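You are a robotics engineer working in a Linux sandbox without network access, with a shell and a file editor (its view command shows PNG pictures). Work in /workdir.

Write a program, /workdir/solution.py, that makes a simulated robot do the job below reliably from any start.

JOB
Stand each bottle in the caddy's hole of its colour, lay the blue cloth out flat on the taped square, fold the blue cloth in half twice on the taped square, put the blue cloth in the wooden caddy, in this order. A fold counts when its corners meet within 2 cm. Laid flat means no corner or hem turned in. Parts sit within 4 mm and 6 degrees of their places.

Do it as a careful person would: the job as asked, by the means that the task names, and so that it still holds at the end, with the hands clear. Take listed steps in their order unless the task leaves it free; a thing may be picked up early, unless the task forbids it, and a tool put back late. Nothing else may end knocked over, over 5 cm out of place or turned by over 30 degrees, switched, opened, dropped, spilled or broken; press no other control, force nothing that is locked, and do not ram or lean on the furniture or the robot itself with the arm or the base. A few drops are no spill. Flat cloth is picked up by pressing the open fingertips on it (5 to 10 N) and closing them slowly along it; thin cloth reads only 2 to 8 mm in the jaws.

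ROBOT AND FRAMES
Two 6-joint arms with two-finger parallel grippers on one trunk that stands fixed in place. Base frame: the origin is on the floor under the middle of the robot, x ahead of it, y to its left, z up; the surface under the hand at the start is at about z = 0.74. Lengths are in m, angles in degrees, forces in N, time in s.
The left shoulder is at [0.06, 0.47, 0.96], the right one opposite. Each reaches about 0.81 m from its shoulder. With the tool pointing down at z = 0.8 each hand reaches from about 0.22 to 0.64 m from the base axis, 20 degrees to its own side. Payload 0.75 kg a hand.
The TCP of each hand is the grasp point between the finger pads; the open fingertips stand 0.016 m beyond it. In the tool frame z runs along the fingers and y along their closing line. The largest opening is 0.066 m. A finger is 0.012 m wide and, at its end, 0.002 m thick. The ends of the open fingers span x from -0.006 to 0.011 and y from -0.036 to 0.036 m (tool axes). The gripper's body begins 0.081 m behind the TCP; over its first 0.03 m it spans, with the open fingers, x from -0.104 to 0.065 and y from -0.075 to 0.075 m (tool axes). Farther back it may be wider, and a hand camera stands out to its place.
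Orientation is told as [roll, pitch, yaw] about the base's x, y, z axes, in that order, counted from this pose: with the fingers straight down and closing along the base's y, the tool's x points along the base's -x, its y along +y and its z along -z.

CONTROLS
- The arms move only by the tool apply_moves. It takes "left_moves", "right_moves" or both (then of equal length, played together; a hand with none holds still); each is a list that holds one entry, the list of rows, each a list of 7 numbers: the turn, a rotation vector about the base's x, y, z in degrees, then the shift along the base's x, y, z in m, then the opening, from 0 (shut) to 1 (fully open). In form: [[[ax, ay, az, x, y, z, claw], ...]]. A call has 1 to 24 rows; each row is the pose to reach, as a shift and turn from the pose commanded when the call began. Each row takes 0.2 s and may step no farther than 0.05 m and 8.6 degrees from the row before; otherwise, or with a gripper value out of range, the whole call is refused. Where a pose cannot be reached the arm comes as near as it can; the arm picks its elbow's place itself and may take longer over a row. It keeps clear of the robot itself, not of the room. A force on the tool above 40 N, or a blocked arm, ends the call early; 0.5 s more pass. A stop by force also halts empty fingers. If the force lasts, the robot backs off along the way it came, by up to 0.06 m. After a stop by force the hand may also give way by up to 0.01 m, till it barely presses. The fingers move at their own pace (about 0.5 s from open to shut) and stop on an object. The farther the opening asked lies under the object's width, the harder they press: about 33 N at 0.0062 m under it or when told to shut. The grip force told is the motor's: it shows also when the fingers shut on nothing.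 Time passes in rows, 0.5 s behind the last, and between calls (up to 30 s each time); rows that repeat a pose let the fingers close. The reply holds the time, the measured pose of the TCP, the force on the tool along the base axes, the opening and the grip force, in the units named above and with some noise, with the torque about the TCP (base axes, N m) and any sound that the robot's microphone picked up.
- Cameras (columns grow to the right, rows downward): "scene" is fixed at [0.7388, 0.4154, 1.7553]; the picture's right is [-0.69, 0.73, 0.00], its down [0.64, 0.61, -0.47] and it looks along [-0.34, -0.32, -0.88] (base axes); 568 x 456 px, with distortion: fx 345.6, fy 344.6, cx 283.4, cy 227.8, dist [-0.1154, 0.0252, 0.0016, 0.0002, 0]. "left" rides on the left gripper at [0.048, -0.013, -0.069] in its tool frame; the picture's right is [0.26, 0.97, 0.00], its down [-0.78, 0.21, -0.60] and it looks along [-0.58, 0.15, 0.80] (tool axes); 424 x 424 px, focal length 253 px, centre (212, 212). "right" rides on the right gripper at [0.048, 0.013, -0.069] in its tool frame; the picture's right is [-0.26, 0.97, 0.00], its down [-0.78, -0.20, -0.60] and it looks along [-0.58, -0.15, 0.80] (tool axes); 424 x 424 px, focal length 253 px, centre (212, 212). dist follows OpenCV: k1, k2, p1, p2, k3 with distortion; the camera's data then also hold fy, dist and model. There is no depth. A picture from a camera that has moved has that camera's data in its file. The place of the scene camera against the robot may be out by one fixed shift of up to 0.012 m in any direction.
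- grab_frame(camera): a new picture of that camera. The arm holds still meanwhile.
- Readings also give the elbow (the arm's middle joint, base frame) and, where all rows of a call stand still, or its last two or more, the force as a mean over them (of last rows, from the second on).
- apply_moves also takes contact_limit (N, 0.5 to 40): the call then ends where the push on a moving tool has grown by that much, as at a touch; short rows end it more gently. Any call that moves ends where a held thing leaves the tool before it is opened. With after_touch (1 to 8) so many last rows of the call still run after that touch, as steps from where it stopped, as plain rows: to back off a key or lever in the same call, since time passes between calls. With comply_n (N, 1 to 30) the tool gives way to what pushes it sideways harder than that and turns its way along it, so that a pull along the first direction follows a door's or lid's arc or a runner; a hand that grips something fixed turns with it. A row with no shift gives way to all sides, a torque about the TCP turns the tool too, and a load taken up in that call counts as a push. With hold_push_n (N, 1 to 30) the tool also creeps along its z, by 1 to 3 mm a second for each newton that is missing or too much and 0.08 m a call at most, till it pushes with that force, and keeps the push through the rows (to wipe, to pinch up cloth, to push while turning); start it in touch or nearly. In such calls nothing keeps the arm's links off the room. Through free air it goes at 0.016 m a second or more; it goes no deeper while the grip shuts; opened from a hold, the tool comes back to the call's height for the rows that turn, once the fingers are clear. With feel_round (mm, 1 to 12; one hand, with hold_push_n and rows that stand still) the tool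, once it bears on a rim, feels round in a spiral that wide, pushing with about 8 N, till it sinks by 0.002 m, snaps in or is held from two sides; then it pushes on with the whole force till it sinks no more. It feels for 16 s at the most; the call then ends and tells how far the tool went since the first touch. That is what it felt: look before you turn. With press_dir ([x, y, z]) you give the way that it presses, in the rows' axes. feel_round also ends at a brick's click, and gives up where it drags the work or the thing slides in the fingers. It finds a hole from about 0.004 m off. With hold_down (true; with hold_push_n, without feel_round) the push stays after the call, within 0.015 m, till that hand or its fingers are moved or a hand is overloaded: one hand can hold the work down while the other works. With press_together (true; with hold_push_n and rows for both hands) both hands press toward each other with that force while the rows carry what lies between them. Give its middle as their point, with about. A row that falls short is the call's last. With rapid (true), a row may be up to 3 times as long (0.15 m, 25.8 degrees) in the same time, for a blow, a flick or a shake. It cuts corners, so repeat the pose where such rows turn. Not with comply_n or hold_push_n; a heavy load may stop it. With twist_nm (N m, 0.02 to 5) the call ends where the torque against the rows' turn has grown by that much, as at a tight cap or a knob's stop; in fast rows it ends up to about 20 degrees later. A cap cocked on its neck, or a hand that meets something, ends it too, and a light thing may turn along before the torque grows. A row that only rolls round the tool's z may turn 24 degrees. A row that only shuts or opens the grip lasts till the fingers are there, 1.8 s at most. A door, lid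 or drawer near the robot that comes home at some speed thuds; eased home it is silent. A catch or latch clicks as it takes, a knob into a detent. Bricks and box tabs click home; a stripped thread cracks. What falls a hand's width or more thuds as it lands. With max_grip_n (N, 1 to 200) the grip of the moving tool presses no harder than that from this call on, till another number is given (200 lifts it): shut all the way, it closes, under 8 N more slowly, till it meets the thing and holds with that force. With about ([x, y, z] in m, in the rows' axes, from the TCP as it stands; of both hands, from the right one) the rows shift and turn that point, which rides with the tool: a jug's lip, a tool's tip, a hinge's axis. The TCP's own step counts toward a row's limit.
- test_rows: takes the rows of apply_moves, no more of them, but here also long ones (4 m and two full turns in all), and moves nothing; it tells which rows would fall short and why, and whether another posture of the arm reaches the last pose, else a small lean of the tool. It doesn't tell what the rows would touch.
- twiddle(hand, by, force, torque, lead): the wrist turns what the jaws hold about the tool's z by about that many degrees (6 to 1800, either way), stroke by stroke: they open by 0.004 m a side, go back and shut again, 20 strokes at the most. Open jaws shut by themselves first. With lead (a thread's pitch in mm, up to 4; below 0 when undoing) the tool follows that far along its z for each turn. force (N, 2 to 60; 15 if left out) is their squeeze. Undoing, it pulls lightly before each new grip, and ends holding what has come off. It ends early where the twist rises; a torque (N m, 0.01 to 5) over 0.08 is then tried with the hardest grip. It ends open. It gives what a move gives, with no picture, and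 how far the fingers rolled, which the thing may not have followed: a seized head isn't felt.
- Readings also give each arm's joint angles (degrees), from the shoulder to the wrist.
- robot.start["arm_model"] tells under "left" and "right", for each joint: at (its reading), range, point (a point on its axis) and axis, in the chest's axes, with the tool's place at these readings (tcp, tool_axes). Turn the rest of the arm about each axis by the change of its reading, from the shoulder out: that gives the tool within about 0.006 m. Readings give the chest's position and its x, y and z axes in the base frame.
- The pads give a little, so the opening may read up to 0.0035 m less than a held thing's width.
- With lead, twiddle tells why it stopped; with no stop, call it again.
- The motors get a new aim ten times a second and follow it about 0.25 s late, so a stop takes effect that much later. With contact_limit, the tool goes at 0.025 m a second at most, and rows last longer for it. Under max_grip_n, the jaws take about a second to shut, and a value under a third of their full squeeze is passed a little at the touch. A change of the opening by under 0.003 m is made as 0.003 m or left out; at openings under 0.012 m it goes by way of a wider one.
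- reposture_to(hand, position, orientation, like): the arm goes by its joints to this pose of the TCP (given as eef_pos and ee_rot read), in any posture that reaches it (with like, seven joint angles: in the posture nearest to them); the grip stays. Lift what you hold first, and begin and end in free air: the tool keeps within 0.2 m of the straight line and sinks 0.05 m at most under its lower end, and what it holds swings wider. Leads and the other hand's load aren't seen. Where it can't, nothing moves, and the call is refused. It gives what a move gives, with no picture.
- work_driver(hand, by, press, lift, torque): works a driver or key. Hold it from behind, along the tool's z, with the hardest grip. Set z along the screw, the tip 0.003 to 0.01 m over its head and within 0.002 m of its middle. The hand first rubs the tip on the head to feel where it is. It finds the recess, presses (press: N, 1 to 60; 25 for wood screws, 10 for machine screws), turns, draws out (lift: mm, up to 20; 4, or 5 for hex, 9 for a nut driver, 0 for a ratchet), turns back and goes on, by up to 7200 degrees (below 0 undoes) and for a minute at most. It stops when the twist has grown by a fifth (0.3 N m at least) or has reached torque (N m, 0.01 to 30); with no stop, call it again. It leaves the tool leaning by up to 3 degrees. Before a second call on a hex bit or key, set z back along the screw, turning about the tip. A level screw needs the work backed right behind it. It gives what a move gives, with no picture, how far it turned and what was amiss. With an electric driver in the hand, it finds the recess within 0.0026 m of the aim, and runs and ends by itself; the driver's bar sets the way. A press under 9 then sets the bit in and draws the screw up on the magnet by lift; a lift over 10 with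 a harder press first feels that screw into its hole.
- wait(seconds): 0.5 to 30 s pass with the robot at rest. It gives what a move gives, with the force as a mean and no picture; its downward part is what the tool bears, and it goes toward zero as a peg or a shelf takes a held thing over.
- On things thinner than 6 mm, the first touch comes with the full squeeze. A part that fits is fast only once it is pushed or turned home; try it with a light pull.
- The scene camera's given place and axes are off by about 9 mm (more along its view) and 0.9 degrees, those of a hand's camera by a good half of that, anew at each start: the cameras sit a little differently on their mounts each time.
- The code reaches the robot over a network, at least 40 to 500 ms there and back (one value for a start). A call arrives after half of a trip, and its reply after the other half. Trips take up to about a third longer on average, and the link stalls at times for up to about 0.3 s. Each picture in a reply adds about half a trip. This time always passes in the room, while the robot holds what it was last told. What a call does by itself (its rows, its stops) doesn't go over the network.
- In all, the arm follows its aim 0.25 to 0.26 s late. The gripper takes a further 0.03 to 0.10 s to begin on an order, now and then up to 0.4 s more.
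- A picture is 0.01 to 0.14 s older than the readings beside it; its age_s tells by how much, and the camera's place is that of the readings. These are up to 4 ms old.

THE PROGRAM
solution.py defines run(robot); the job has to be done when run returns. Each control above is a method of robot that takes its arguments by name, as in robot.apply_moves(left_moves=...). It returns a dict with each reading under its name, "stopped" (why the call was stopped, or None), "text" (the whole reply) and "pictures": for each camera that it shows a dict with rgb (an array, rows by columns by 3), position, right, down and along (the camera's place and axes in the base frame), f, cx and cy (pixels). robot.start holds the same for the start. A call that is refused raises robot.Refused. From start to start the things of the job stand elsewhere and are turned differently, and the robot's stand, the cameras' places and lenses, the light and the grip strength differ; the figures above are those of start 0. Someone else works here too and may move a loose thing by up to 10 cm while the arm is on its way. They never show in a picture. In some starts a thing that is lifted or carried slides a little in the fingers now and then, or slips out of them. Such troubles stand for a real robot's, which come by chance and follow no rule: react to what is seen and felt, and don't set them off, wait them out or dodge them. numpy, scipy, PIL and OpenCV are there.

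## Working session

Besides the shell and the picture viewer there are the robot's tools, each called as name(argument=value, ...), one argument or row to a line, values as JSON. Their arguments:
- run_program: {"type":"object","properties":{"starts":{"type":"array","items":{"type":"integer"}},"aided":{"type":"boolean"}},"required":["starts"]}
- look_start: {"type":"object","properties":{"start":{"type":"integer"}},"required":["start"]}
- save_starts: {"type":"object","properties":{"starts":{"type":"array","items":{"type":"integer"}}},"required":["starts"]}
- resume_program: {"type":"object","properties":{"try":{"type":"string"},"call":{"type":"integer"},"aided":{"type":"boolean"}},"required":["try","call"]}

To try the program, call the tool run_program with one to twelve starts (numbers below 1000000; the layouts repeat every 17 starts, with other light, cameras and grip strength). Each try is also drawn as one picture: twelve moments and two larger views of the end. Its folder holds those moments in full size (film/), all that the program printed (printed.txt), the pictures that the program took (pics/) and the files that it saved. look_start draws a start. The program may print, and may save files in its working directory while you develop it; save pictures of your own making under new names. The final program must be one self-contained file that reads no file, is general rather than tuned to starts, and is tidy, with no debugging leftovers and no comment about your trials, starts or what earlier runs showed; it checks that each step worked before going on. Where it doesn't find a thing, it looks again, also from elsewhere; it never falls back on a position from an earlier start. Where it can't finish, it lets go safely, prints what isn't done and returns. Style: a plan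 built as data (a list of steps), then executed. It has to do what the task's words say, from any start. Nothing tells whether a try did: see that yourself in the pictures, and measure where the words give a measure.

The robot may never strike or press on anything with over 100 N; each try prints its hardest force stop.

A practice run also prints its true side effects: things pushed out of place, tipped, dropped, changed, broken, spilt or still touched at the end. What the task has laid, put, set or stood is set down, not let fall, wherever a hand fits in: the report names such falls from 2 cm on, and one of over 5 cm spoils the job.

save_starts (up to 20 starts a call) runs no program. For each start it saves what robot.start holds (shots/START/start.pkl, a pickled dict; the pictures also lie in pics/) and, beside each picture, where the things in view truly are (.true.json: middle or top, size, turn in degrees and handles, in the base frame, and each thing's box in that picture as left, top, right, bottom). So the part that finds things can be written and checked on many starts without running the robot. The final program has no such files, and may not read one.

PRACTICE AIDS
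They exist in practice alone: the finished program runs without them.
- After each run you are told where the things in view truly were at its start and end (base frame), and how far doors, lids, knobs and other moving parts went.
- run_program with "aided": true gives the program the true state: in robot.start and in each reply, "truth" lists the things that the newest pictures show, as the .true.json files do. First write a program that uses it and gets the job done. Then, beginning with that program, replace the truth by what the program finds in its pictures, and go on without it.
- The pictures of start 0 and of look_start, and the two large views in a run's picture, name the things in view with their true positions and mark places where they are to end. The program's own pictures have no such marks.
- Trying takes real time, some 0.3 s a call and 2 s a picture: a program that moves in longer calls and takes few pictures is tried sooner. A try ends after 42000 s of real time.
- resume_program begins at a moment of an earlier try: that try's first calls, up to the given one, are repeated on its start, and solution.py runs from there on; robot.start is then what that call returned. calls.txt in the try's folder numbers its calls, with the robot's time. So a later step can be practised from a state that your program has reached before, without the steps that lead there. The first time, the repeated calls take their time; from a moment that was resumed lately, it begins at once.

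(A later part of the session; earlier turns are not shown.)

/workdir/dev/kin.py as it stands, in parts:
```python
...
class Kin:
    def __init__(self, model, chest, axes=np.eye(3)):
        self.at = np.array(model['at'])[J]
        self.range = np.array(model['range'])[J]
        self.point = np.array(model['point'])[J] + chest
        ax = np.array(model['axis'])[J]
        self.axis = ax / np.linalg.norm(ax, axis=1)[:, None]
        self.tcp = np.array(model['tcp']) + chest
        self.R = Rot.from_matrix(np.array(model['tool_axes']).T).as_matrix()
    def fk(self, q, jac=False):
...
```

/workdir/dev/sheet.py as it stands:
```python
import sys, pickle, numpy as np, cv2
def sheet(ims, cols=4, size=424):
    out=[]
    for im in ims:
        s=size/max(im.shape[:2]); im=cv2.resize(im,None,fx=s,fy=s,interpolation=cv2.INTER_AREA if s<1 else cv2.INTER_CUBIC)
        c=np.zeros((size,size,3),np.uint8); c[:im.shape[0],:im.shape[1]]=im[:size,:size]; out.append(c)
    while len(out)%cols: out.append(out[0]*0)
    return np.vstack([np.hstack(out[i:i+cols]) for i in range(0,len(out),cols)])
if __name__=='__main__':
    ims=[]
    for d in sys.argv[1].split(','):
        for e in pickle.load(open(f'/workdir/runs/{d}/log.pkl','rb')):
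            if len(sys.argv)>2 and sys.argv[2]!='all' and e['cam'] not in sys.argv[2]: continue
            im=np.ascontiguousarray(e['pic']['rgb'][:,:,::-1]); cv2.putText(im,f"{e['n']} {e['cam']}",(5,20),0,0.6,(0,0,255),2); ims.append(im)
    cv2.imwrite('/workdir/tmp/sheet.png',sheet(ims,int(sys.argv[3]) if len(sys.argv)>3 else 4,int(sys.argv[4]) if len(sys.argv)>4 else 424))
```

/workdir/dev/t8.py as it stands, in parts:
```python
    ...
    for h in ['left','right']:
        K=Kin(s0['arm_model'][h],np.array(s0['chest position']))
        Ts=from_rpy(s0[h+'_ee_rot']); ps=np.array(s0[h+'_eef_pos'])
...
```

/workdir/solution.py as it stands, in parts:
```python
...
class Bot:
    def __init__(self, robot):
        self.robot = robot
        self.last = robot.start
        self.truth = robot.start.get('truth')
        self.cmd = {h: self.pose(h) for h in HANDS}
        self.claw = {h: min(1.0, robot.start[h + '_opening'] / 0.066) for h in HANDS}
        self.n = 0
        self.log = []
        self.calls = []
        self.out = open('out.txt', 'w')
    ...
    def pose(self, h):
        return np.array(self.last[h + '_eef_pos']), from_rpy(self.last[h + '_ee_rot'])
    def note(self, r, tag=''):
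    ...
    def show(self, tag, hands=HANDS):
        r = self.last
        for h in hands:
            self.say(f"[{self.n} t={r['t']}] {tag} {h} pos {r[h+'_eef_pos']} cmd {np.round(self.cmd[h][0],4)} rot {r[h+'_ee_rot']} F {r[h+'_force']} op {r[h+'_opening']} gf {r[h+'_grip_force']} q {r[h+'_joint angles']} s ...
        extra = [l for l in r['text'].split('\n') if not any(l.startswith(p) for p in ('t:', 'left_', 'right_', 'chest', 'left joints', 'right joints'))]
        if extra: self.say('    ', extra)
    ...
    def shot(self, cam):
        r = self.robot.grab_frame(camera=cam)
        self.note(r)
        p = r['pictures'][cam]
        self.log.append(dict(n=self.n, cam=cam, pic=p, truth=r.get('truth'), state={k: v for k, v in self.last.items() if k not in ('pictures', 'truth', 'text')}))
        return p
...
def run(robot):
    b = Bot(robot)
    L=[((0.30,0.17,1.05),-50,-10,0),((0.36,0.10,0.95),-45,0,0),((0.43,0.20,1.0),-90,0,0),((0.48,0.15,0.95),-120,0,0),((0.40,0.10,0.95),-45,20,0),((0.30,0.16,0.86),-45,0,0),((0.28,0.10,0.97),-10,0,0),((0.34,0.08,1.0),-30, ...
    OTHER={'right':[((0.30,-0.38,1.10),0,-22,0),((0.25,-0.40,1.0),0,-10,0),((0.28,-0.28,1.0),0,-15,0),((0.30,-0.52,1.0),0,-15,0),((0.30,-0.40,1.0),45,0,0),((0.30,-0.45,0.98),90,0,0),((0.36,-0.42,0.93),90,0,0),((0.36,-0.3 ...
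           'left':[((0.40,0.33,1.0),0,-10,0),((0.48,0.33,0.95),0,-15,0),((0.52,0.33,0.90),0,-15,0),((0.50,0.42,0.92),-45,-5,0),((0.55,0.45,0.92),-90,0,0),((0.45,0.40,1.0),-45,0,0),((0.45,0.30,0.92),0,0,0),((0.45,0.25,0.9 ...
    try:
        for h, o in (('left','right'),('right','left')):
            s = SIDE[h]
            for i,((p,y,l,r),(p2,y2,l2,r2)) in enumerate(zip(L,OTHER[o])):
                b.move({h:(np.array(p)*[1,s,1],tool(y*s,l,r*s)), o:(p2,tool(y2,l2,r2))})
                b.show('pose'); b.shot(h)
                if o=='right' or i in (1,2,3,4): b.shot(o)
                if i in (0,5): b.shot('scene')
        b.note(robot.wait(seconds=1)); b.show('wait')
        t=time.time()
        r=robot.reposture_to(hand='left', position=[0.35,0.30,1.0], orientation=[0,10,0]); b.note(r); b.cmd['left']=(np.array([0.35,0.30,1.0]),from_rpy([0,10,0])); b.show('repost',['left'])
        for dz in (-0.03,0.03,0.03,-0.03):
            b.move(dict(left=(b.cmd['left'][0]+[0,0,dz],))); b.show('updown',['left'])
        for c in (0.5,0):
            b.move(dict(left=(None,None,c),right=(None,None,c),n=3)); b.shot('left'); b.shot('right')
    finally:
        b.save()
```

```bash
cd /workdir/dev
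cat > m1_core.py <<'EOF'
import cv2
import numpy as np
from scipy.ndimage import gaussian_filter1d, uniform_filter1d
from scipy.optimize import least_squares
from scipy.spatial.transform import Rotation, Slerp

cv2.setNumThreads(1)

HANDS = ("left", "right")
SIDE = {"left": 1, "right": -1}
OTHER = {"left": "right", "right": "left"}
TABLE = 0.74
UP = np.array([0.0, 0.0, 1.0])

# The gripper. Poses in this program are those of the point midway between the fingertips.
JAW = 0.066
TIP = np.array([0.004, 0.0, 0.016])
TIP_CORNERS = np.array([[x, y, 0.0158] for y in (-0.033, 0.033) for x in (0.009, -0.0014)])
POINTING_DOWN = np.diag([-1.0, 1.0, -1.0])

# The joints: dead band by friction and sag (degrees), stiffness (N m a degree).
JOINTS = [0, 1, 3, 4, 5, 6]
FRICTION = np.array([0.2, 1.05, 0.6, 0.15, 0.3, 0.3])
SAG = np.array([0.0, -1.1, 0.0, 0.0, -0.3, 0.0])
STIFFNESS = np.array([2.0, 2.0, 3.0, 1.5, 2.0, 1.0])

# The taped square: half the distance between the tapes' middles along x and y, and the tape's width.
SQUARE_HALF = np.array([0.16, 0.18])
TAPE = 0.02


class Trouble(Exception):
    """A step cannot be finished."""


# ---------------------------------------------------------------- geometry

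def unit(v):
    v = np.asarray(v, float)
    return v / (np.linalg.norm(v, axis=-1, keepdims=True) + 1e-12)


def dist(a, b):
    return float(np.linalg.norm(np.asarray(a, float) - b))


def at(xy, height=0.0):
    """The point that high above a place on the table."""
    return np.array([xy[0], xy[1], TABLE + height])


def heading(v):
    return float(np.degrees(np.arctan2(v[1], v[0])))


def along(degrees):
    return np.array([np.cos(np.radians(degrees)), np.sin(np.radians(degrees))])


def wrap(degrees, period=360.0):
    return (degrees + period / 2) % period - period / 2


def exp_rot(vector):
    return Rotation.from_rotvec(vector).as_matrix()


def log_rot(matrix):
    return Rotation.from_matrix(matrix).as_rotvec()


def turn_between(a, b):
    return float(np.degrees(np.linalg.norm(log_rot(a @ b.T))))


def tool(yaw=0.0, lean=0.0, roll=0.0):
    """Fingers down and closing across the heading yaw, their tips swung forward by lean."""
    return Rotation.from_euler("xyz", [roll, -lean, yaw], degrees=True).as_matrix() @ POINTING_DOWN


# ---------------------------------------------------------------- cameras

class View:
    """A picture with its camera's place p and axes R."""

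    def __init__(self, picture):
        self.rgb = np.ascontiguousarray(picture["rgb"][..., :3])
        self.p = np.array(picture["position"], float)
        axes = np.array([picture["right"], picture["down"], picture["along"]], float)
        self.R = Rotation.from_matrix(axes.T).as_matrix()
        self.focal = np.array([picture["f"], picture.get("fy", picture["f"])], float)
        self.centre = np.array([picture["cx"], picture["cy"]], float) - 0.5
        self.lens = None if picture.get("dist") is None else np.array(picture["dist"], float)
        self.log = np.log(cv2.GaussianBlur(self.rgb.astype(np.float32), (0, 0), 0.7) + 4)
        self.clear = np.ones(self.rgb.shape[:2], np.float32)

    def project(self, points):
        local = (np.asarray(points, float) - self.p) @ self.R
        xy = local[..., :2] / np.maximum(local[..., 2:], 1e-3)
        if self.lens is not None:
            k1, k2, p1, p2, k3 = self.lens
            x, y = xy[..., 0], xy[..., 1]
            r2 = np.minimum(x * x + y * y, 2.0)
            k = 1 + r2 * (k1 + r2 * (k2 + r2 * k3))
            xy = np.stack([x * k + 2 * p1 * x * y + p2 * (r2 + 2 * x * x),
                           y * k + p1 * (r2 + 2 * y * y) + 2 * p2 * x * y], -1)
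        return xy * self.focal + self.centre

    def rays(self, pixels):
        xy = (np.asarray(pixels, float) - self.centre) / self.focal
        if self.lens is not None:
            xy = cv2.undistortPoints(xy.reshape(-1, 1, 2), np.eye(3), self.lens).reshape(xy.shape)
        return np.concatenate([xy, np.ones_like(xy[..., :1])], -1) @ self.R.T

    def hit(self, pixels, height=0.0):
        """Where the pixels' rays meet the level that high above the table."""
        rays = self.rays(pixels)
        return self.p + rays * ((TABLE + height - self.p[2]) / np.minimum(rays[..., 2:], -1e-3))

    def sample(self, image, points):
        """The image's values at points in space; zero outside it."""
        return read_pixels(image, self.project(points))


def read_pixels(image, pixels):
    flat = np.clip(pixels, -9, 9999).astype(np.float32).reshape(-1, 2)
    grid = np.resize(flat, (-(-len(flat) // 1024), 1024, 2))
    values = cv2.remap(image, grid, None, cv2.INTER_LINEAR).reshape((-1,) + image.shape[2:])
    return values[:len(flat)].reshape(pixels.shape[:-1] + image.shape[2:])


def edge_offsets(profiles, offsets):
    """Where each profile rises most steeply, and how steeply."""
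    slope = np.maximum(gaussian_filter1d(profiles, 1.5, axis=-1, order=1, mode="nearest"), 0)
    peak = slope.max(-1, keepdims=True)
    near = np.abs(np.arange(slope.shape[-1]) - slope.argmax(-1)[..., None]) <= 6
    weight = np.maximum(slope - 0.5 * peak, 0) * near + 1e-9
    return (weight * offsets).sum(-1) / weight.sum(-1), peak[..., 0]


def fit_line(points):
    """The line (nx, ny, c) with nx x + ny y + c = 0 through most of the points."""
    points = np.asarray(points, np.float32)
    dx, dy, x, y = cv2.fitLine(points, cv2.DIST_L1, 0, 1e-5, 1e-4).ravel().astype(float)
    return np.array([-dy, dx, dy * x - dx * y])


def crossing(a, b):
    point = np.cross(a, b)
    return point[:2] / (point[2] if abs(point[2]) > 1e-9 else 1e-9)


def find_fingertips(view, side, expected):
    """The four corners of the open fingertips in a hand camera's picture, or None."""
    grey = view.log.mean(2)
    corners = []
    for finger, edge_headings in enumerate(((174, 118), (29, 78))):
        first, second = expected[2 * finger:2 * finger + 2]
        before, after = (along(h) * [side, 1] * 40 for h in edge_headings)
        outline = np.array([first + before, first, second, second + after])
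        ways = unit(np.diff(outline, axis=0))
        outward = ways[:, ::-1] * [1, -1] * side * (1 - 2 * finger)
        shares = np.linspace(0.2, 0.8, 12)[:, None]
        spots = outline[:-1, None] + np.diff(outline, axis=0)[:, None] * shares
        shifts = np.stack(np.meshgrid(*[np.arange(-40, 41, 1.5)] * 2), -1).reshape(-1, 1, 1, 2)
        contrast = (read_pixels(grey, spots + shifts + 3 * outward[:, None])
                    - read_pixels(grey, spots + shifts - 3 * outward[:, None]))
        score = np.clip(contrast, -0.6, 0.6).mean((1, 2))
        if score.max() < 0.25:
            return None
        spots = spots + shifts[score.argmax()]
        offsets = np.arange(-5, 5.1, 0.4)
        across = read_pixels(np.exp(grey), spots[:, :, None] + offsets[:, None] * outward[:, None, None])
        edges = spots + edge_offsets(across, offsets)[0][..., None] * outward[:, None]
        lines = [fit_line(edge) for edge in edges]
        corners += [crossing(lines[0], lines[1]), crossing(lines[1], lines[2])]
    return np.array(corners)


def tape_likeness(view):
    """Per pixel: how yellow, how bright, whether seen."""
    warm = (view.log[..., 0] + view.log[..., 1]) / 2
    return np.dstack([warm - view.log[..., 2], warm, view.clear])


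def band_score(middle, one_side, other_side):
    """Above 0.4 where a band is brighter and yellower than the like ground on both its sides."""
    rise = np.minimum(middle - one_side, middle - other_side)
    unlike = np.abs(one_side - other_side)
    score = np.minimum(rise[..., 0] / 0.15, rise[..., 1] / 0.2) - unlike[..., 1] - 2 * unlike[..., 0]
    return np.where(np.minimum(one_side[..., 2], other_side[..., 2]) > 0.99, score, -1.0)


def square_sides(step):
    """For each side of the square: the axis across it, its sign, and points along its middle."""
    for axis in (0, 1):
        for sign in (-1, 1):
            run = np.arange(0.025 - SQUARE_HALF[1 - axis], SQUARE_HALF[1 - axis] - 0.024, step)
            points = np.zeros((len(run), 2))
            points[:, axis], points[:, 1 - axis] = sign * SQUARE_HALF[axis], run
            yield axis, sign, points


class Square:
    """The taped square; it also serves as the target that cameras and arms are calibrated on."""

    def __init__(self, centre, yaw):
        self.centre, self.yaw = np.array(centre, float), yaw
        self.axes = np.array([along(yaw), along(yaw + 90)])

    def place(self, local, height=0.0):
        xy = self.centre + np.asarray(local, float) @ self.axes
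        return np.concatenate([xy, np.full(xy.shape[:-1] + (1,), TABLE + height)], -1)

    def local(self, points):
        return (np.asarray(points, float)[..., :2] - self.centre) @ self.axes.T

    @staticmethod
    def search(view):
        """The square wherever it shows best in a view, or None."""
        cell = 0.004
        xs, ys = np.arange(0.0, 1.0, cell), np.arange(-0.6, 0.6, cell)
        grid = np.stack(np.meshgrid(xs, ys, [TABLE], indexing="ij"), -1)[:, :, 0]
        plan = cv2.blur(view.sample(tape_likeness(view), grid), (2, 2))
        bands = [band_score(plan, np.roll(plan, 5, a), np.roll(plan, -5, a)) > 0.4 for a in (0, 1)]
        bands = [cv2.GaussianBlur(b.astype(np.float32), (0, 0), 2) for b in bands]
        best = (0.0, None)
        for yaw in np.arange(-24, 25, 2.0):
            turned, votes = Square((0, 0), yaw), 0
            for axis, _, points in square_sides(0.02):
                shifts = np.round(turned.place(points)[:, :2] / cell).astype(int)
                votes = votes + np.sqrt(np.mean([np.roll(bands[axis], -s, (0, 1)) for s in shifts], 0)) / 4
            i, j = np.unravel_index(votes.argmax(), votes.shape)
            if votes[i, j] > best[0]:
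                best = (votes[i, j], Square((xs[i], ys[j]), yaw))
        return best[1] if best[0] > 0.35 else None

    def edge_pixels(self, view, features, reach):
        """Rows (u, v, axis, coordinate): pixels on the tape's edges and where they belong."""
        offsets = np.arange(-reach - TAPE, reach + TAPE, 0.001)
        width, flank = 20, 16
        rows = []
        for axis, sign, points in square_sides(0.008):
            across = np.eye(2)[axis]
            strips = view.sample(features, self.place(points[:, None] + offsets[:, None] * across))
            ground = uniform_filter1d(strips, 6, axis=1)
            score = band_score(uniform_filter1d(strips, 12, axis=1),
                               np.roll(ground, flank, 1), np.roll(ground, -flank, 1))
            score[:, :width] = score[:, -width:] = -1
            for i in np.flatnonzero(score.max(1) > 0.4):
                for edge in (-1, 1):
                    span = score[i].argmax() + edge * np.arange(flank, 2, -1)
                    offset = edge_offsets(strips[i, span, :2].sum(1), offsets[span])[0]
                    pixel = view.project(self.place(points[i] + offset * across))
                    rows.append([*pixel, axis, sign * SQUARE_HALF[axis] + edge * TAPE / 2])
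        return np.array(rows).reshape(-1, 4)

    def register(self, view, shift_doubt, turn_doubt):
        """Corrects the view's camera pose by the tape; gives the fit's information matrix, or None."""
        p, R = view.p, view.R
        features = tape_likeness(view)
        doubt = np.repeat([shift_doubt, turn_doubt], 3)
        change = np.zeros(6)
        stages = ((0.05, 0.008), (0.025, 0.003), (0.008, 0.001))

        def misfit(x, rows, scale):
            view.p, view.R = p + x[:3], exp_rot(x[3:]) @ R
            local = self.local(view.hit(rows[:, :2]))
            errors = local[np.arange(len(rows)), rows[:, 2].astype(int)] - rows[:, 3]
            return np.r_[errors, x / doubt * scale]

        for reach, scale in stages[0 if turn_doubt > 0.03 else 1:]:
            rows = self.edge_pixels(view, features, reach)
            if len(rows) < 30:
                view.p, view.R = p, R
                return None
            fit = least_squares(misfit, change, loss="cauchy", f_scale=scale, args=(rows, scale))
            change = fit.x
            good = np.abs(misfit(change, rows, scale)[:-6]) < 0.002
        if good.mean() < 0.8:
            view.p, view.R = p, R
            return None
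        slopes = fit.jac[:-6][good] / 0.0015
        return slopes.T @ slopes


# ---------------------------------------------------------------- arms

class Arm:
    """One arm: its kinematics, what the pictures tell of its errors, and what it was last told."""

    # Joint offsets (6), a shift of the whole arm (3), shift (3) and turn (3) of the camera on its mount.
    DOUBT = np.r_[np.radians([1.2, 0.6, 0.8, 3.0, 2.5, 2.5]), 0.008, 0.008, 0.003, [0.004] * 3, [0.006] * 3]

    def __init__(self, name, start):
        self.name, self.side = name, SIDE[name]
        model = start["arm_model"][name]
        origin, axes = np.array(start["chest position"]), np.array(start["chest axes"])
        self.zero = np.array(model["at"])[JOINTS]
        self.limits = np.array(model["range"])[JOINTS].T
        self.pivots = origin + np.array(model["point"])[JOINTS] @ axes
        self.axes = unit(np.array(model["axis"])[JOINTS] @ axes)
        self.home = (origin + np.array(model["tcp"]) @ axes,
                     Rotation.from_matrix((np.array(model["tool_axes"]) @ axes).T).as_matrix())
        self.shoulder = self.pivots[1]
        self.errors = np.zeros(15)
        self.information = np.diag(self.DOUBT ** -2.0)
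        self.evidence = np.zeros(15)
        self.tip_pixels = None
        self.q = self.zero.copy()
        self.read(start)
        view = View(start["pictures"][name])
        p, R = self.forward(self.q)[:2]
        self.mount = ((view.p - p) @ R, R.T @ view.R)
        self.claw = min(1.0, self.opening / JAW)
        self.resume()

    def forward(self, q):
        """The TCP's place, axes and Jacobian as the motors tell them."""
        turns = exp_rot(self.axes * np.radians(q - self.zero)[:, None])
        R, shift, pivots, axes = np.eye(3), np.zeros(3), [], []
        for turn, pivot, axis in zip(turns, self.pivots, self.axes):
            pivots.append(R @ pivot + shift)
            axes.append(R @ axis)
            R = R @ turn
            shift = pivots[-1] - R @ pivot
        p = R @ self.home[0] + shift
        return p, R @ self.home[1], np.vstack([np.cross(axes, p - np.array(pivots)).T, np.array(axes).T])

    def inverse(self, p, R, q):
        """Joint angles near q for that TCP pose, and by how much they miss it."""
        weight = np.array([1, 1, 1, 0.2, 0.2, 0.2])
        for _ in range(40):
            p_now, R_now, jacobian = self.forward(q)
            miss = np.r_[p - p_now, log_rot(R @ R_now.T)] * weight
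            if np.linalg.norm(miss) < 1e-4:
                break
            jacobian = jacobian * weight[:, None]
            step = np.degrees(np.linalg.solve(jacobian.T @ jacobian + 2e-5 * np.eye(6), jacobian.T @ miss))
            q = np.clip(q + step * min(1.0, 15 / np.abs(step).max()), *self.limits)
        return q, float(np.linalg.norm(miss))

    def true_tcp(self, q):
        p, R = self.forward(q + np.degrees(self.errors[:6]))[:2]
        return p + self.errors[6:9], R

    def pose(self, q=None):
        """Where the fingertips truly are."""
        p, R = self.true_tcp(self.q if q is None else q)
        return p + R @ TIP, R

    def solve(self, p, R, q=None):
        """The motor readings that bring the fingertips to that pose, and by how much they miss it."""
        if q is None:
            facing = self.facing(p)
            twist = wrap(heading(R[:2, 1]) - 90 - facing)
            q = np.array([-self.side * facing, 30, 75, 0, 70, self.side * twist])
        offsets = np.degrees(self.errors[:6])
        q, miss = self.inverse(p - R @ TIP - self.errors[6:9], R, q + offsets)
        return q - offsets, miss

    def facing(self, p):
        return heading(np.asarray(p)[:2] - self.shoulder[:2])

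    def reaches(self, p, R, spare=1.0):
        """Whether the pose is reached clear of the joints' ends and of the stretched postures."""
        q, miss = self.solve(p, R)
        margin = np.array([5, 4, 14, 5, 4, 8]) * spare
        return miss < 0.001 and q[4] > 12 and (q > self.limits[0] + margin).all() and (q < self.limits[1] - margin).all()

    def least_lean(self, p, yaw, leans=range(0, 56, 5)):
        return next((lean for lean in leans if self.reaches(p, tool(yaw, lean))), None)

    def read(self, reply):
        turn = Rotation.from_euler("xyz", reply[self.name + "_ee_rot"], degrees=True).as_matrix()
        rounded = np.array(reply[self.name + "_joint angles"])[JOINTS]
        q, miss = self.inverse(np.array(reply[self.name + "_eef_pos"]), turn @ POINTING_DOWN, rounded)
        self.q = q if np.abs(q - rounded).max() < 1.0 else rounded
        self.opening = reply[self.name + "_opening"]
        self.force = np.array(reply[self.name + "_force"])

    def resume(self):
        """Takes the present posture as the one that was asked for."""
        self.wanted, self.drag, self.push = self.q.copy(), np.zeros(6), np.zeros(3)
        self.told = self.forward(self.q + SAG)[:2]
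        self.aim = self.pose()

    def order(self, p, R, push):
        """The TCP pose to command for a fingertip pose, allowing for sag, friction and a push."""
        q = self.solve(p, R, self.wanted)[0]
        self.drag = np.clip(self.drag + (q - self.wanted) / FRICTION, -1, 1)
        self.wanted, self.aim, self.push = q, (p, R), push
        give = self.forward(q)[2][:3].T @ push / STIFFNESS
        return self.forward(np.clip(q + SAG + FRICTION * self.drag + give, *(self.limits + [[0.5], [-0.5]])))[:2]

    def learn_offset(self, gain):
        """In free air, what the arm is off by shows where its command truly lies."""
        (p, R), (p_wanted, R_wanted) = self.forward(self.q)[:2], self.forward(self.wanted)[:2]
        self.told = (self.told[0] + gain * (p - p_wanted), exp_rot(gain * log_rot(R @ R_wanted.T)) @ self.told[1])

    def camera(self, q):
        p, R = self.true_tcp(q)
        return p + R @ (self.mount[0] + self.errors[9:12]), R @ exp_rot(self.errors[12:]) @ self.mount[1]

    def posture_of(self, view):
        R = view.R @ self.mount[1].T
        return self.inverse(view.p - R @ self.mount[0], R, self.q)[0]

    def tips_in_picture(self, view, points=TIP_CORNERS):
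        local = (points * [1, self.side, 1] - self.mount[0] - self.errors[9:12]) @ exp_rot(self.errors[12:]) @ self.mount[1]
        return local[:, :2] / local[:, 2:] * view.focal + view.centre

    def calibrate(self, misfit, information):
        """Takes in a measurement whose misfit depends on the arm's errors."""
        errors, base = self.errors, misfit()
        slopes = []
        for step in np.eye(15) * 1e-5:
            self.errors = errors + step
            slopes.append((misfit() - base) / 1e-5)
        slopes = np.array(slopes)
        self.information = self.information + slopes @ information @ slopes.T
        self.evidence = self.evidence + slopes @ information @ (errors @ slopes - base)
        self.errors = np.linalg.solve(self.information, self.evidence)
        self.aim = self.pose(self.wanted)


def between(a, b, shares):
    """Waypoints (p, R, claw, push) on the straight way from a to b."""
    turns = Slerp([0, 1], Rotation.from_matrix([a[1], b[1]]))(shares).as_matrix()
    return [(a[0] + (b[0] - a[0]) * s, R, a[2] + (b[2] - a[2]) * s, a[3] + (b[3] - a[3]) * s)
            for s, R in zip(shares, turns)]


def to(p=None, R=None, claw=None, press=0.0):
    """A goal for one hand; what is left out stays as it is. press: its push on the table, in N."""
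    return None if p is None else np.asarray(p, float), R, claw, -press * UP


def leg(step=0.042, rows=1, **goals):
    """A straight stretch for the named hands, in at least that many rows of at most that step."""
    return goals, step, rows


class Rig:
    """The robot with both its arms and its cameras."""

    def __init__(self, robot):
        self.robot = robot
        self.arms = {hand: Arm(hand, robot.start) for hand in HANDS}
        self.square = None
        self.scene_pose = None

    def route(self, legs):
        hands = [hand for hand in HANDS if any(hand in goals for goals, _, _ in legs)]
        now = {h: (*self.arms[h].aim, self.arms[h].claw, self.arms[h].push) for h in hands}
        paths = {h: [] for h in hands}
        for goals, step, rows in legs:
            ends = {h: tuple(old if new is None else new for old, new in zip(now[h], goals.get(h, now[h])))
                    for h in hands}
            for h in hands:
                rows = max(rows, dist(ends[h][0], now[h][0]) / step, turn_between(ends[h][1], now[h][1]) / 7.4)
            rows = int(np.ceil(rows))
            for h in hands:
                paths[h] += between(now[h], ends[h], np.arange(1, rows + 1) / rows)
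            now = ends
        return paths

    def commands(self, paths):
        """Rows {hand: (p, R, claw, 0)} of commanded poses, none farther apart than a row may step."""
        rows = [{h: (*self.arms[h].told, self.arms[h].claw, 0) for h in paths}]
        for waypoints in zip(*paths.values()):
            last = rows[-1]
            row = {h: (*self.arms[h].order(p, R, push), claw, 0) for h, (p, R, claw, push) in zip(paths, waypoints)}
            parts = max(max(dist(row[h][0], last[h][0]) / 0.0495, turn_between(row[h][1], last[h][1]) / 8.55) for h in row)
            parts = max(1, int(np.ceil(parts)))
            pieces = {h: between(last[h], row[h], np.arange(1, parts + 1) / parts) for h in row}
            rows += [{h: pieces[h][k] for h in row} for k in range(parts)]
        return rows[1:]

    def move(self, *legs, free=True, **options):
        """Plays the legs; tells whether they ran to their end. free: the hands end in free air."""
        paths = self.route(legs)
        rows = self.commands(paths)
        for first in range(0, len(rows), 24):
            part = rows[first:first + 24]
            moves = {}
            for hand in paths:
                p0, R0 = self.arms[hand].told
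                moves[hand + "_moves"] = [[[*np.degrees(log_rot(R @ R0.T)).tolist(), *(p - p0).tolist(),
                                            float(np.clip(claw, 0, 1))] for p, R, claw, _ in (row[hand] for row in part)]]
            reply = self.robot.apply_moves(**moves, **options)
            for arm in self.arms.values():
                arm.read(reply)
            for hand in paths:
                p, R, self.arms[hand].claw, _ = part[-1][hand]
                self.arms[hand].told = (p, R)
            if reply["stopped"]:
                for hand in paths:
                    self.arms[hand].resume()
                return False
        for hand in paths:
            if free and not self.arms[hand].push.any():
                self.arms[hand].learn_offset(0.6)
        return True

    def settle(self, hands, tolerance=0.002, upright=0.004):
        """Works off what the hands still miss their aim by."""
        for _ in range(3):
            misses = {h: self.arms[h].pose()[0] - self.arms[h].aim[0] for h in hands}
            off = [h for h, miss in misses.items() if np.hypot(*miss[:2]) > tolerance or abs(miss[2]) > upright]
            if not off:
                return
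            self.move(leg(**{h: to() for h in off}))

    def look(self, camera):
        """A new picture, its camera's pose corrected as well as is known."""
        view = View(self.robot.grab_frame(camera=camera)["pictures"][camera])
        if camera == "scene":
            if self.scene_pose is not None:
                view.p, view.R = self.scene_pose
            elif self.square and self.square.register(view, 0.03, 0.04) is not None:
                self.scene_pose = view.p, view.R
            return view
        arm = self.arms[camera]
        q = arm.posture_of(view)
        if arm.tip_pixels is None and arm.opening > JAW - 0.001:
            self.calibrate_mount(arm, view)
        view.p, view.R = arm.camera(q)
        view.clear = self.clear_of_fingers(arm, view)
        self.square = self.square or Square.search(view)
        if self.square:
            self.calibrate_arm(arm, view, q)
        view.tool = arm.pose(q)
        return view

    @staticmethod
    def calibrate_mount(arm, view):
        tips = find_fingertips(view, arm.side, arm.tips_in_picture(view))
        if tips is None:
            return
        before = arm.errors, arm.information, arm.evidence
        for _ in range(3):
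            arm.information, arm.evidence = before[1:]
            arm.calibrate(lambda: (arm.tips_in_picture(view) - tips).ravel(), np.eye(8))
        if np.abs(arm.tips_in_picture(view) - tips).max() < 2.5:
            arm.tip_pixels = tips
        else:
            arm.errors, arm.information, arm.evidence = before

    def calibrate_arm(self, arm, view, q):
        doubtful = np.trace(np.linalg.inv(arm.information)[3:5, 3:5]) > np.radians(1.5) ** 2
        information = self.square.register(view, *((0.015, 0.08) if doubtful else (0.004, 0.012)))
        if information is None:
            return
        scatter = np.diag(np.repeat([0.0007, 0.002], 3) ** 2)

        def misfit():
            p, R = arm.camera(q)
            return np.r_[p - view.p, log_rot(R @ view.R.T)]

        before = arm.information, arm.evidence
        for _ in range(2):
            arm.information, arm.evidence = before
            arm.calibrate(misfit, information @ np.linalg.inv(np.eye(6) + scatter @ information))
        doubt = np.linalg.inv(scatter)
        change = np.linalg.solve(information + doubt, doubt @ misfit())
        view.p, view.R = view.p + change[:3], exp_rot(change[3:]) @ view.R

    @staticmethod
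    def clear_of_fingers(arm, view):
        """One where the hand's own fingers do not hide the view."""
        clear = np.ones(view.rgb.shape[:2], np.float32)
        for sign in (-1, 1):
            inner = arm.opening / 2 - 0.001
            section = [(0.011, 0.003, 0.017), (-0.003, 0.003, 0.017), (0.021, 0.022, -0.024), (-0.016, 0.02, -0.06)]
            points = np.array([[x, sign * (inner + y), z] for x, thick, z in section for y in (0, thick)]
                              + [[0.024, sign * (inner + 0.05), -0.03], [-0.016, sign * (inner + 0.05), -0.06]])
            hull = cv2.convexHull(np.round(arm.tips_in_picture(view, points)).astype(np.int32))
            cv2.fillConvexPoly(clear, hull, 0)
        return clear
EOF
cat > t9.py <<'EOF'
import pickle,sys,time
from m1_core import *
from sheet import sheet
np.set_printoptions(suppress=True,linewidth=200)
class Fake:
    def __init__(s,start): s.start=start
    def grab_frame(s,camera): return {'pictures':{camera:s.pic}}
ims=[]
for st in sys.argv[1:]:
    d=pickle.load(open(f'../runs/004_start{st}/calls.pkl','rb')); L=pickle.load(open(f'../runs/004_start{st}/log.pkl','rb'))
    f=Fake(d['start']); rig=Rig(f)
    for e in L:
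        if e['cam']=='right' and e['n']<34: continue
        f.pic=e['pic']; h=e['cam']
        for a in rig.arms.values(): a.read(e['state'])
        if h!='scene':
            a=rig.arms[h]; before=a.pose()
        t=time.time(); v=rig.look(h); t=time.time()-t
        if h!='scene':
            if e['n'] in (2,6,9,12,18,34,37,40,43,49): print(st,e['n'],h,f'{t:.2f}s',a.tip_pixels is not None,np.round((a.pose()[0]-before[0])*1000,1),round(turn_between(a.pose()[1],before[1]),2),np.round(np.degrees(a.errors[:6]),1),np.round(a.errors[6:12]*1000,1), np.round(rig.square.centre,3),rig.square.yaw)
            if e['n'] in (31,58,66,67,69,70):
                im=v.rgb[...,::-1].copy(); cs,_=cv2.findContours((v.clear<.5).astype(np.uint8),0,1); cv2.drawContours(im,cs,-1,(0,0,255),1); ims.append(im)
cv2.imwrite('../tmp/a.png',sheet(ims,6,300))
EOF
python3 t9.py 0 3 8
```

```text
0 2 left 0.22s True [ 14.1 -11.   -0.3] 1.6 [-0.3  0.4 -0.1  0.   1.3  0. ] [ 14.8 -15.1   0.8  -2.2   2.   -1.3] [ 0.444 -0.016] 0.0
0 6 left 0.03s True [-0.4  0.   1.5] 0.16 [-0.2  0.2  0.1 -0.1  1.3  0. ] [ 15.3 -15.9   2.3  -2.3   2.3  -1.4] [ 0.444 -0.016] 0.0
0 9 left 0.05s True [ 0.  -1.  -0.1] 0.26 [0.  0.1 0.3 0.1 1.4 0.3] [ 17.9 -15.4   2.1  -2.    2.   -1.2] [ 0.444 -0.016] 0.0
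0 12 left 0.05s True [-0.2  0.6  0.1] 0.11 [-0.2  0.1  0.2  0.2  1.5  0.1] [ 16.6 -16.4   1.7  -2.    1.8  -1.1] [ 0.444 -0.016] 0.0
0 18 left 0.03s True [ 0.7 -0.7  0. ] 0.02 [-0.1  0.2 -0.2  0.1  1.9  0.1] [ 16.9 -15.8   0.5  -2.1   1.9  -1.1] [ 0.444 -0.016] 0.0
0 34 right 0.08s True [ 16.8 -10.9   2.1] 4.25 [-0.1 -0.1 -0.2 -3.7 -0.1 -2.9] [ 5.  -2.4  0.5 -1.2 -5.8 -3.2] [ 0.444 -0.016] 0.0
0 37 right 0.03s True [-2.2  1.5  0.1] 0.13 [ 0.9 -0.  -0.2 -3.8 -0.1 -2. ] [ 9.1 -6.1  1.2 -1.2 -6.1 -3.3] [ 0.444 -0.016] 0.0
0 40 right 0.03s True [ 0.  -0.2 -1.1] 0.11 [ 1.2 -0.  -0.  -3.7 -0.3 -1.7] [10.1 -8.   0.8 -1.1 -6.1 -3.2] [ 0.444 -0.016] 0.0
0 43 right 0.03s True [-0.2 -0.3 -0.3] 0.1 [ 1.1  0.1 -0.2 -3.8 -0.2 -1.8] [ 9.4 -8.   0.9 -1.  -6.2 -3.2] [ 0.444 -0.016] 0.0
0 49 right 0.03s True [ 0.1 -0.2 -0. ] 0.06 [ 1.2  0.  -0.2 -3.8 -0.3 -1.7] [10.2 -8.8  0.7 -1.  -6.4 -3.1] [ 0.444 -0.016] 0.0
3 2 left 0.23s True [-11.8 -22.   -1.7] 4.98 [ 2.8  0.4  0.1 -4.3  1.   2.2] [ -7.3 -22.4   0.1   0.3  -6.3  -3.2] [ 0.412 -0.024] 0.0
3 6 left 0.03s True [2.1 0.8 1. ] 0.18 [ 2.   0.4 -0.  -4.3  1.2  1.4] [-10.3 -26.4   0.5   0.3  -6.4  -3.2] [ 0.412 -0.024] 0.0
3 9 left 0.04s True [-1.8  1.4 -1.3] 0.59 [ 1.8  0.3  0.1 -4.6  0.6  1.2] [-15.4 -26.3  -0.2  -0.1  -6.5  -3.3] [ 0.412 -0.024] 0.0
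3 12 left 0.04s True [-0.2  0.5  0.1] 0.02 [ 1.6  0.4  0.  -4.6  0.6  1. ] [-16.7 -27.1  -0.4  -0.2  -6.6  -3.3] [ 0.412 -0.024] 0.0
3 18 left 0.03s True [0.2 0.1 0.1] 0.05 [ 1.5  0.4 -0.  -4.6  0.7  1. ] [-16.7 -27.2  -0.2  -0.2  -6.6  -3.2] [ 0.412 -0.024] 0.0
3 34 right 0.07s True [-20.2 -23.   -0.7] 2.61 [-0.6 -0.3  0.5  1.9  1.   1.1] [-14.4 -20.3  -1.2  -1.5  -3.9  -4.8] [ 0.412 -0.024] 0.0
3 37 right 0.03s True [-0.  -0.4  0. ] 0.04 [-0.7 -0.3  0.6  1.9  0.9  1. ] [-14.6 -20.6  -0.9  -1.5  -3.8  -4.9] [ 0.412 -0.024] 0.0
3 40 right 0.04s True [-0.3 -0.4 -0.2] 0.42 [-0.7 -0.4  0.7  1.9  0.4  0.9] [-16.2 -21.4  -1.1  -2.   -3.6  -5. ] [ 0.412 -0.024] 0.0
3 43 right 0.03s True [-0.6 -0.2 -0.1] 0.06 [-0.7 -0.3  0.6  1.9  0.4  0.9] [-17.2 -21.6  -1.3  -2.1  -3.6  -4.9] [ 0.412 -0.024] 0.0
3 49 right 0.03s True [ 0.3 -0.3  0. ] 0.04 [-0.7 -0.4  0.6  1.9  0.4  0.9] [-16.7 -22.   -1.2  -2.2  -3.6  -4.8] [ 0.412 -0.024] 0.0
8 2 left 0.23s True [-14.1  29.8   3.1] 6.44 [-1.9 -1.   0.1  2.6 -2.9  3. ] [-22.1  35.4  -1.2   2.3   1.4  -4.7] [0.428 0.048] 2.0
8 6 left 0.04s True [-0.5  1.3 -1.3] 0.14 [-2.1 -0.7  0.2  2.8 -3.1  2.8] [-24.   36.1  -0.5   2.4   1.1  -4.6] [0.428 0.048] 2.0
8 9 left 0.04s True [-1.8  3.3 -3.5] 0.88 [-2.4 -0.5  0.2  2.8 -4.3  2.2] [-30.9  39.6  -1.5   2.1   0.3  -4.7] [0.428 0.048] 2.0
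8 12 left 0.03s True [-1.   0.5 -1.1] 0.09 [-2.4 -0.2 -0.   2.9 -4.4  2.2] [-32.8  40.9  -1.2   2.1   0.1  -4.5] [0.428 0.048] 2.0
8 18 left 0.03s True [-0.2 -1.   0.1] 0.05 [-2.6 -0.1 -0.4  2.9 -4.1  2. ] [-34.6  39.3  -1.7   2.1   0.   -4.6] [0.428 0.048] 2.0
8 34 right 0.07s True [ 5.8 37.3 -1.5] 3.58 [ 1.5  0.7 -0.3  0.5  1.2 -1.6] [16.3 32.2  1.1 -2.5 -2.3  5.2] [0.428 0.048] 2.0
8 37 right 0.03s True [-0.2  1.4  1.5] 0.09 [ 1.8  0.5 -0.2  0.5  1.3 -1.3] [18.9 32.5  0.8 -2.7 -2.5  5.1] [0.428 0.048] 2.0
8 40 right 0.04s True [-0.7  1.8  0.2] 0.43 [ 2.2  0.2  0.1  0.3  1.7 -0.8] [22.  34.   0.3 -2.3 -2.8  5.4] [0.428 0.048] 2.0
8 43 right 0.02s True [-0.1  0.5  0.2] 0.09 [ 2.3  0.1  0.2  0.4  1.8 -0.8] [23.  34.   0.2 -2.2 -2.7  5.5] [0.428 0.048] 2.0
8 49 right 0.03s True [ 0.2 -0.1  0.1] 0.01 [ 2.2  0.1  0.2  0.4  1.8 -0.9] [22.6 34.8  0.2 -2.3 -2.8  5.5] [0.428 0.048] 2.0
```

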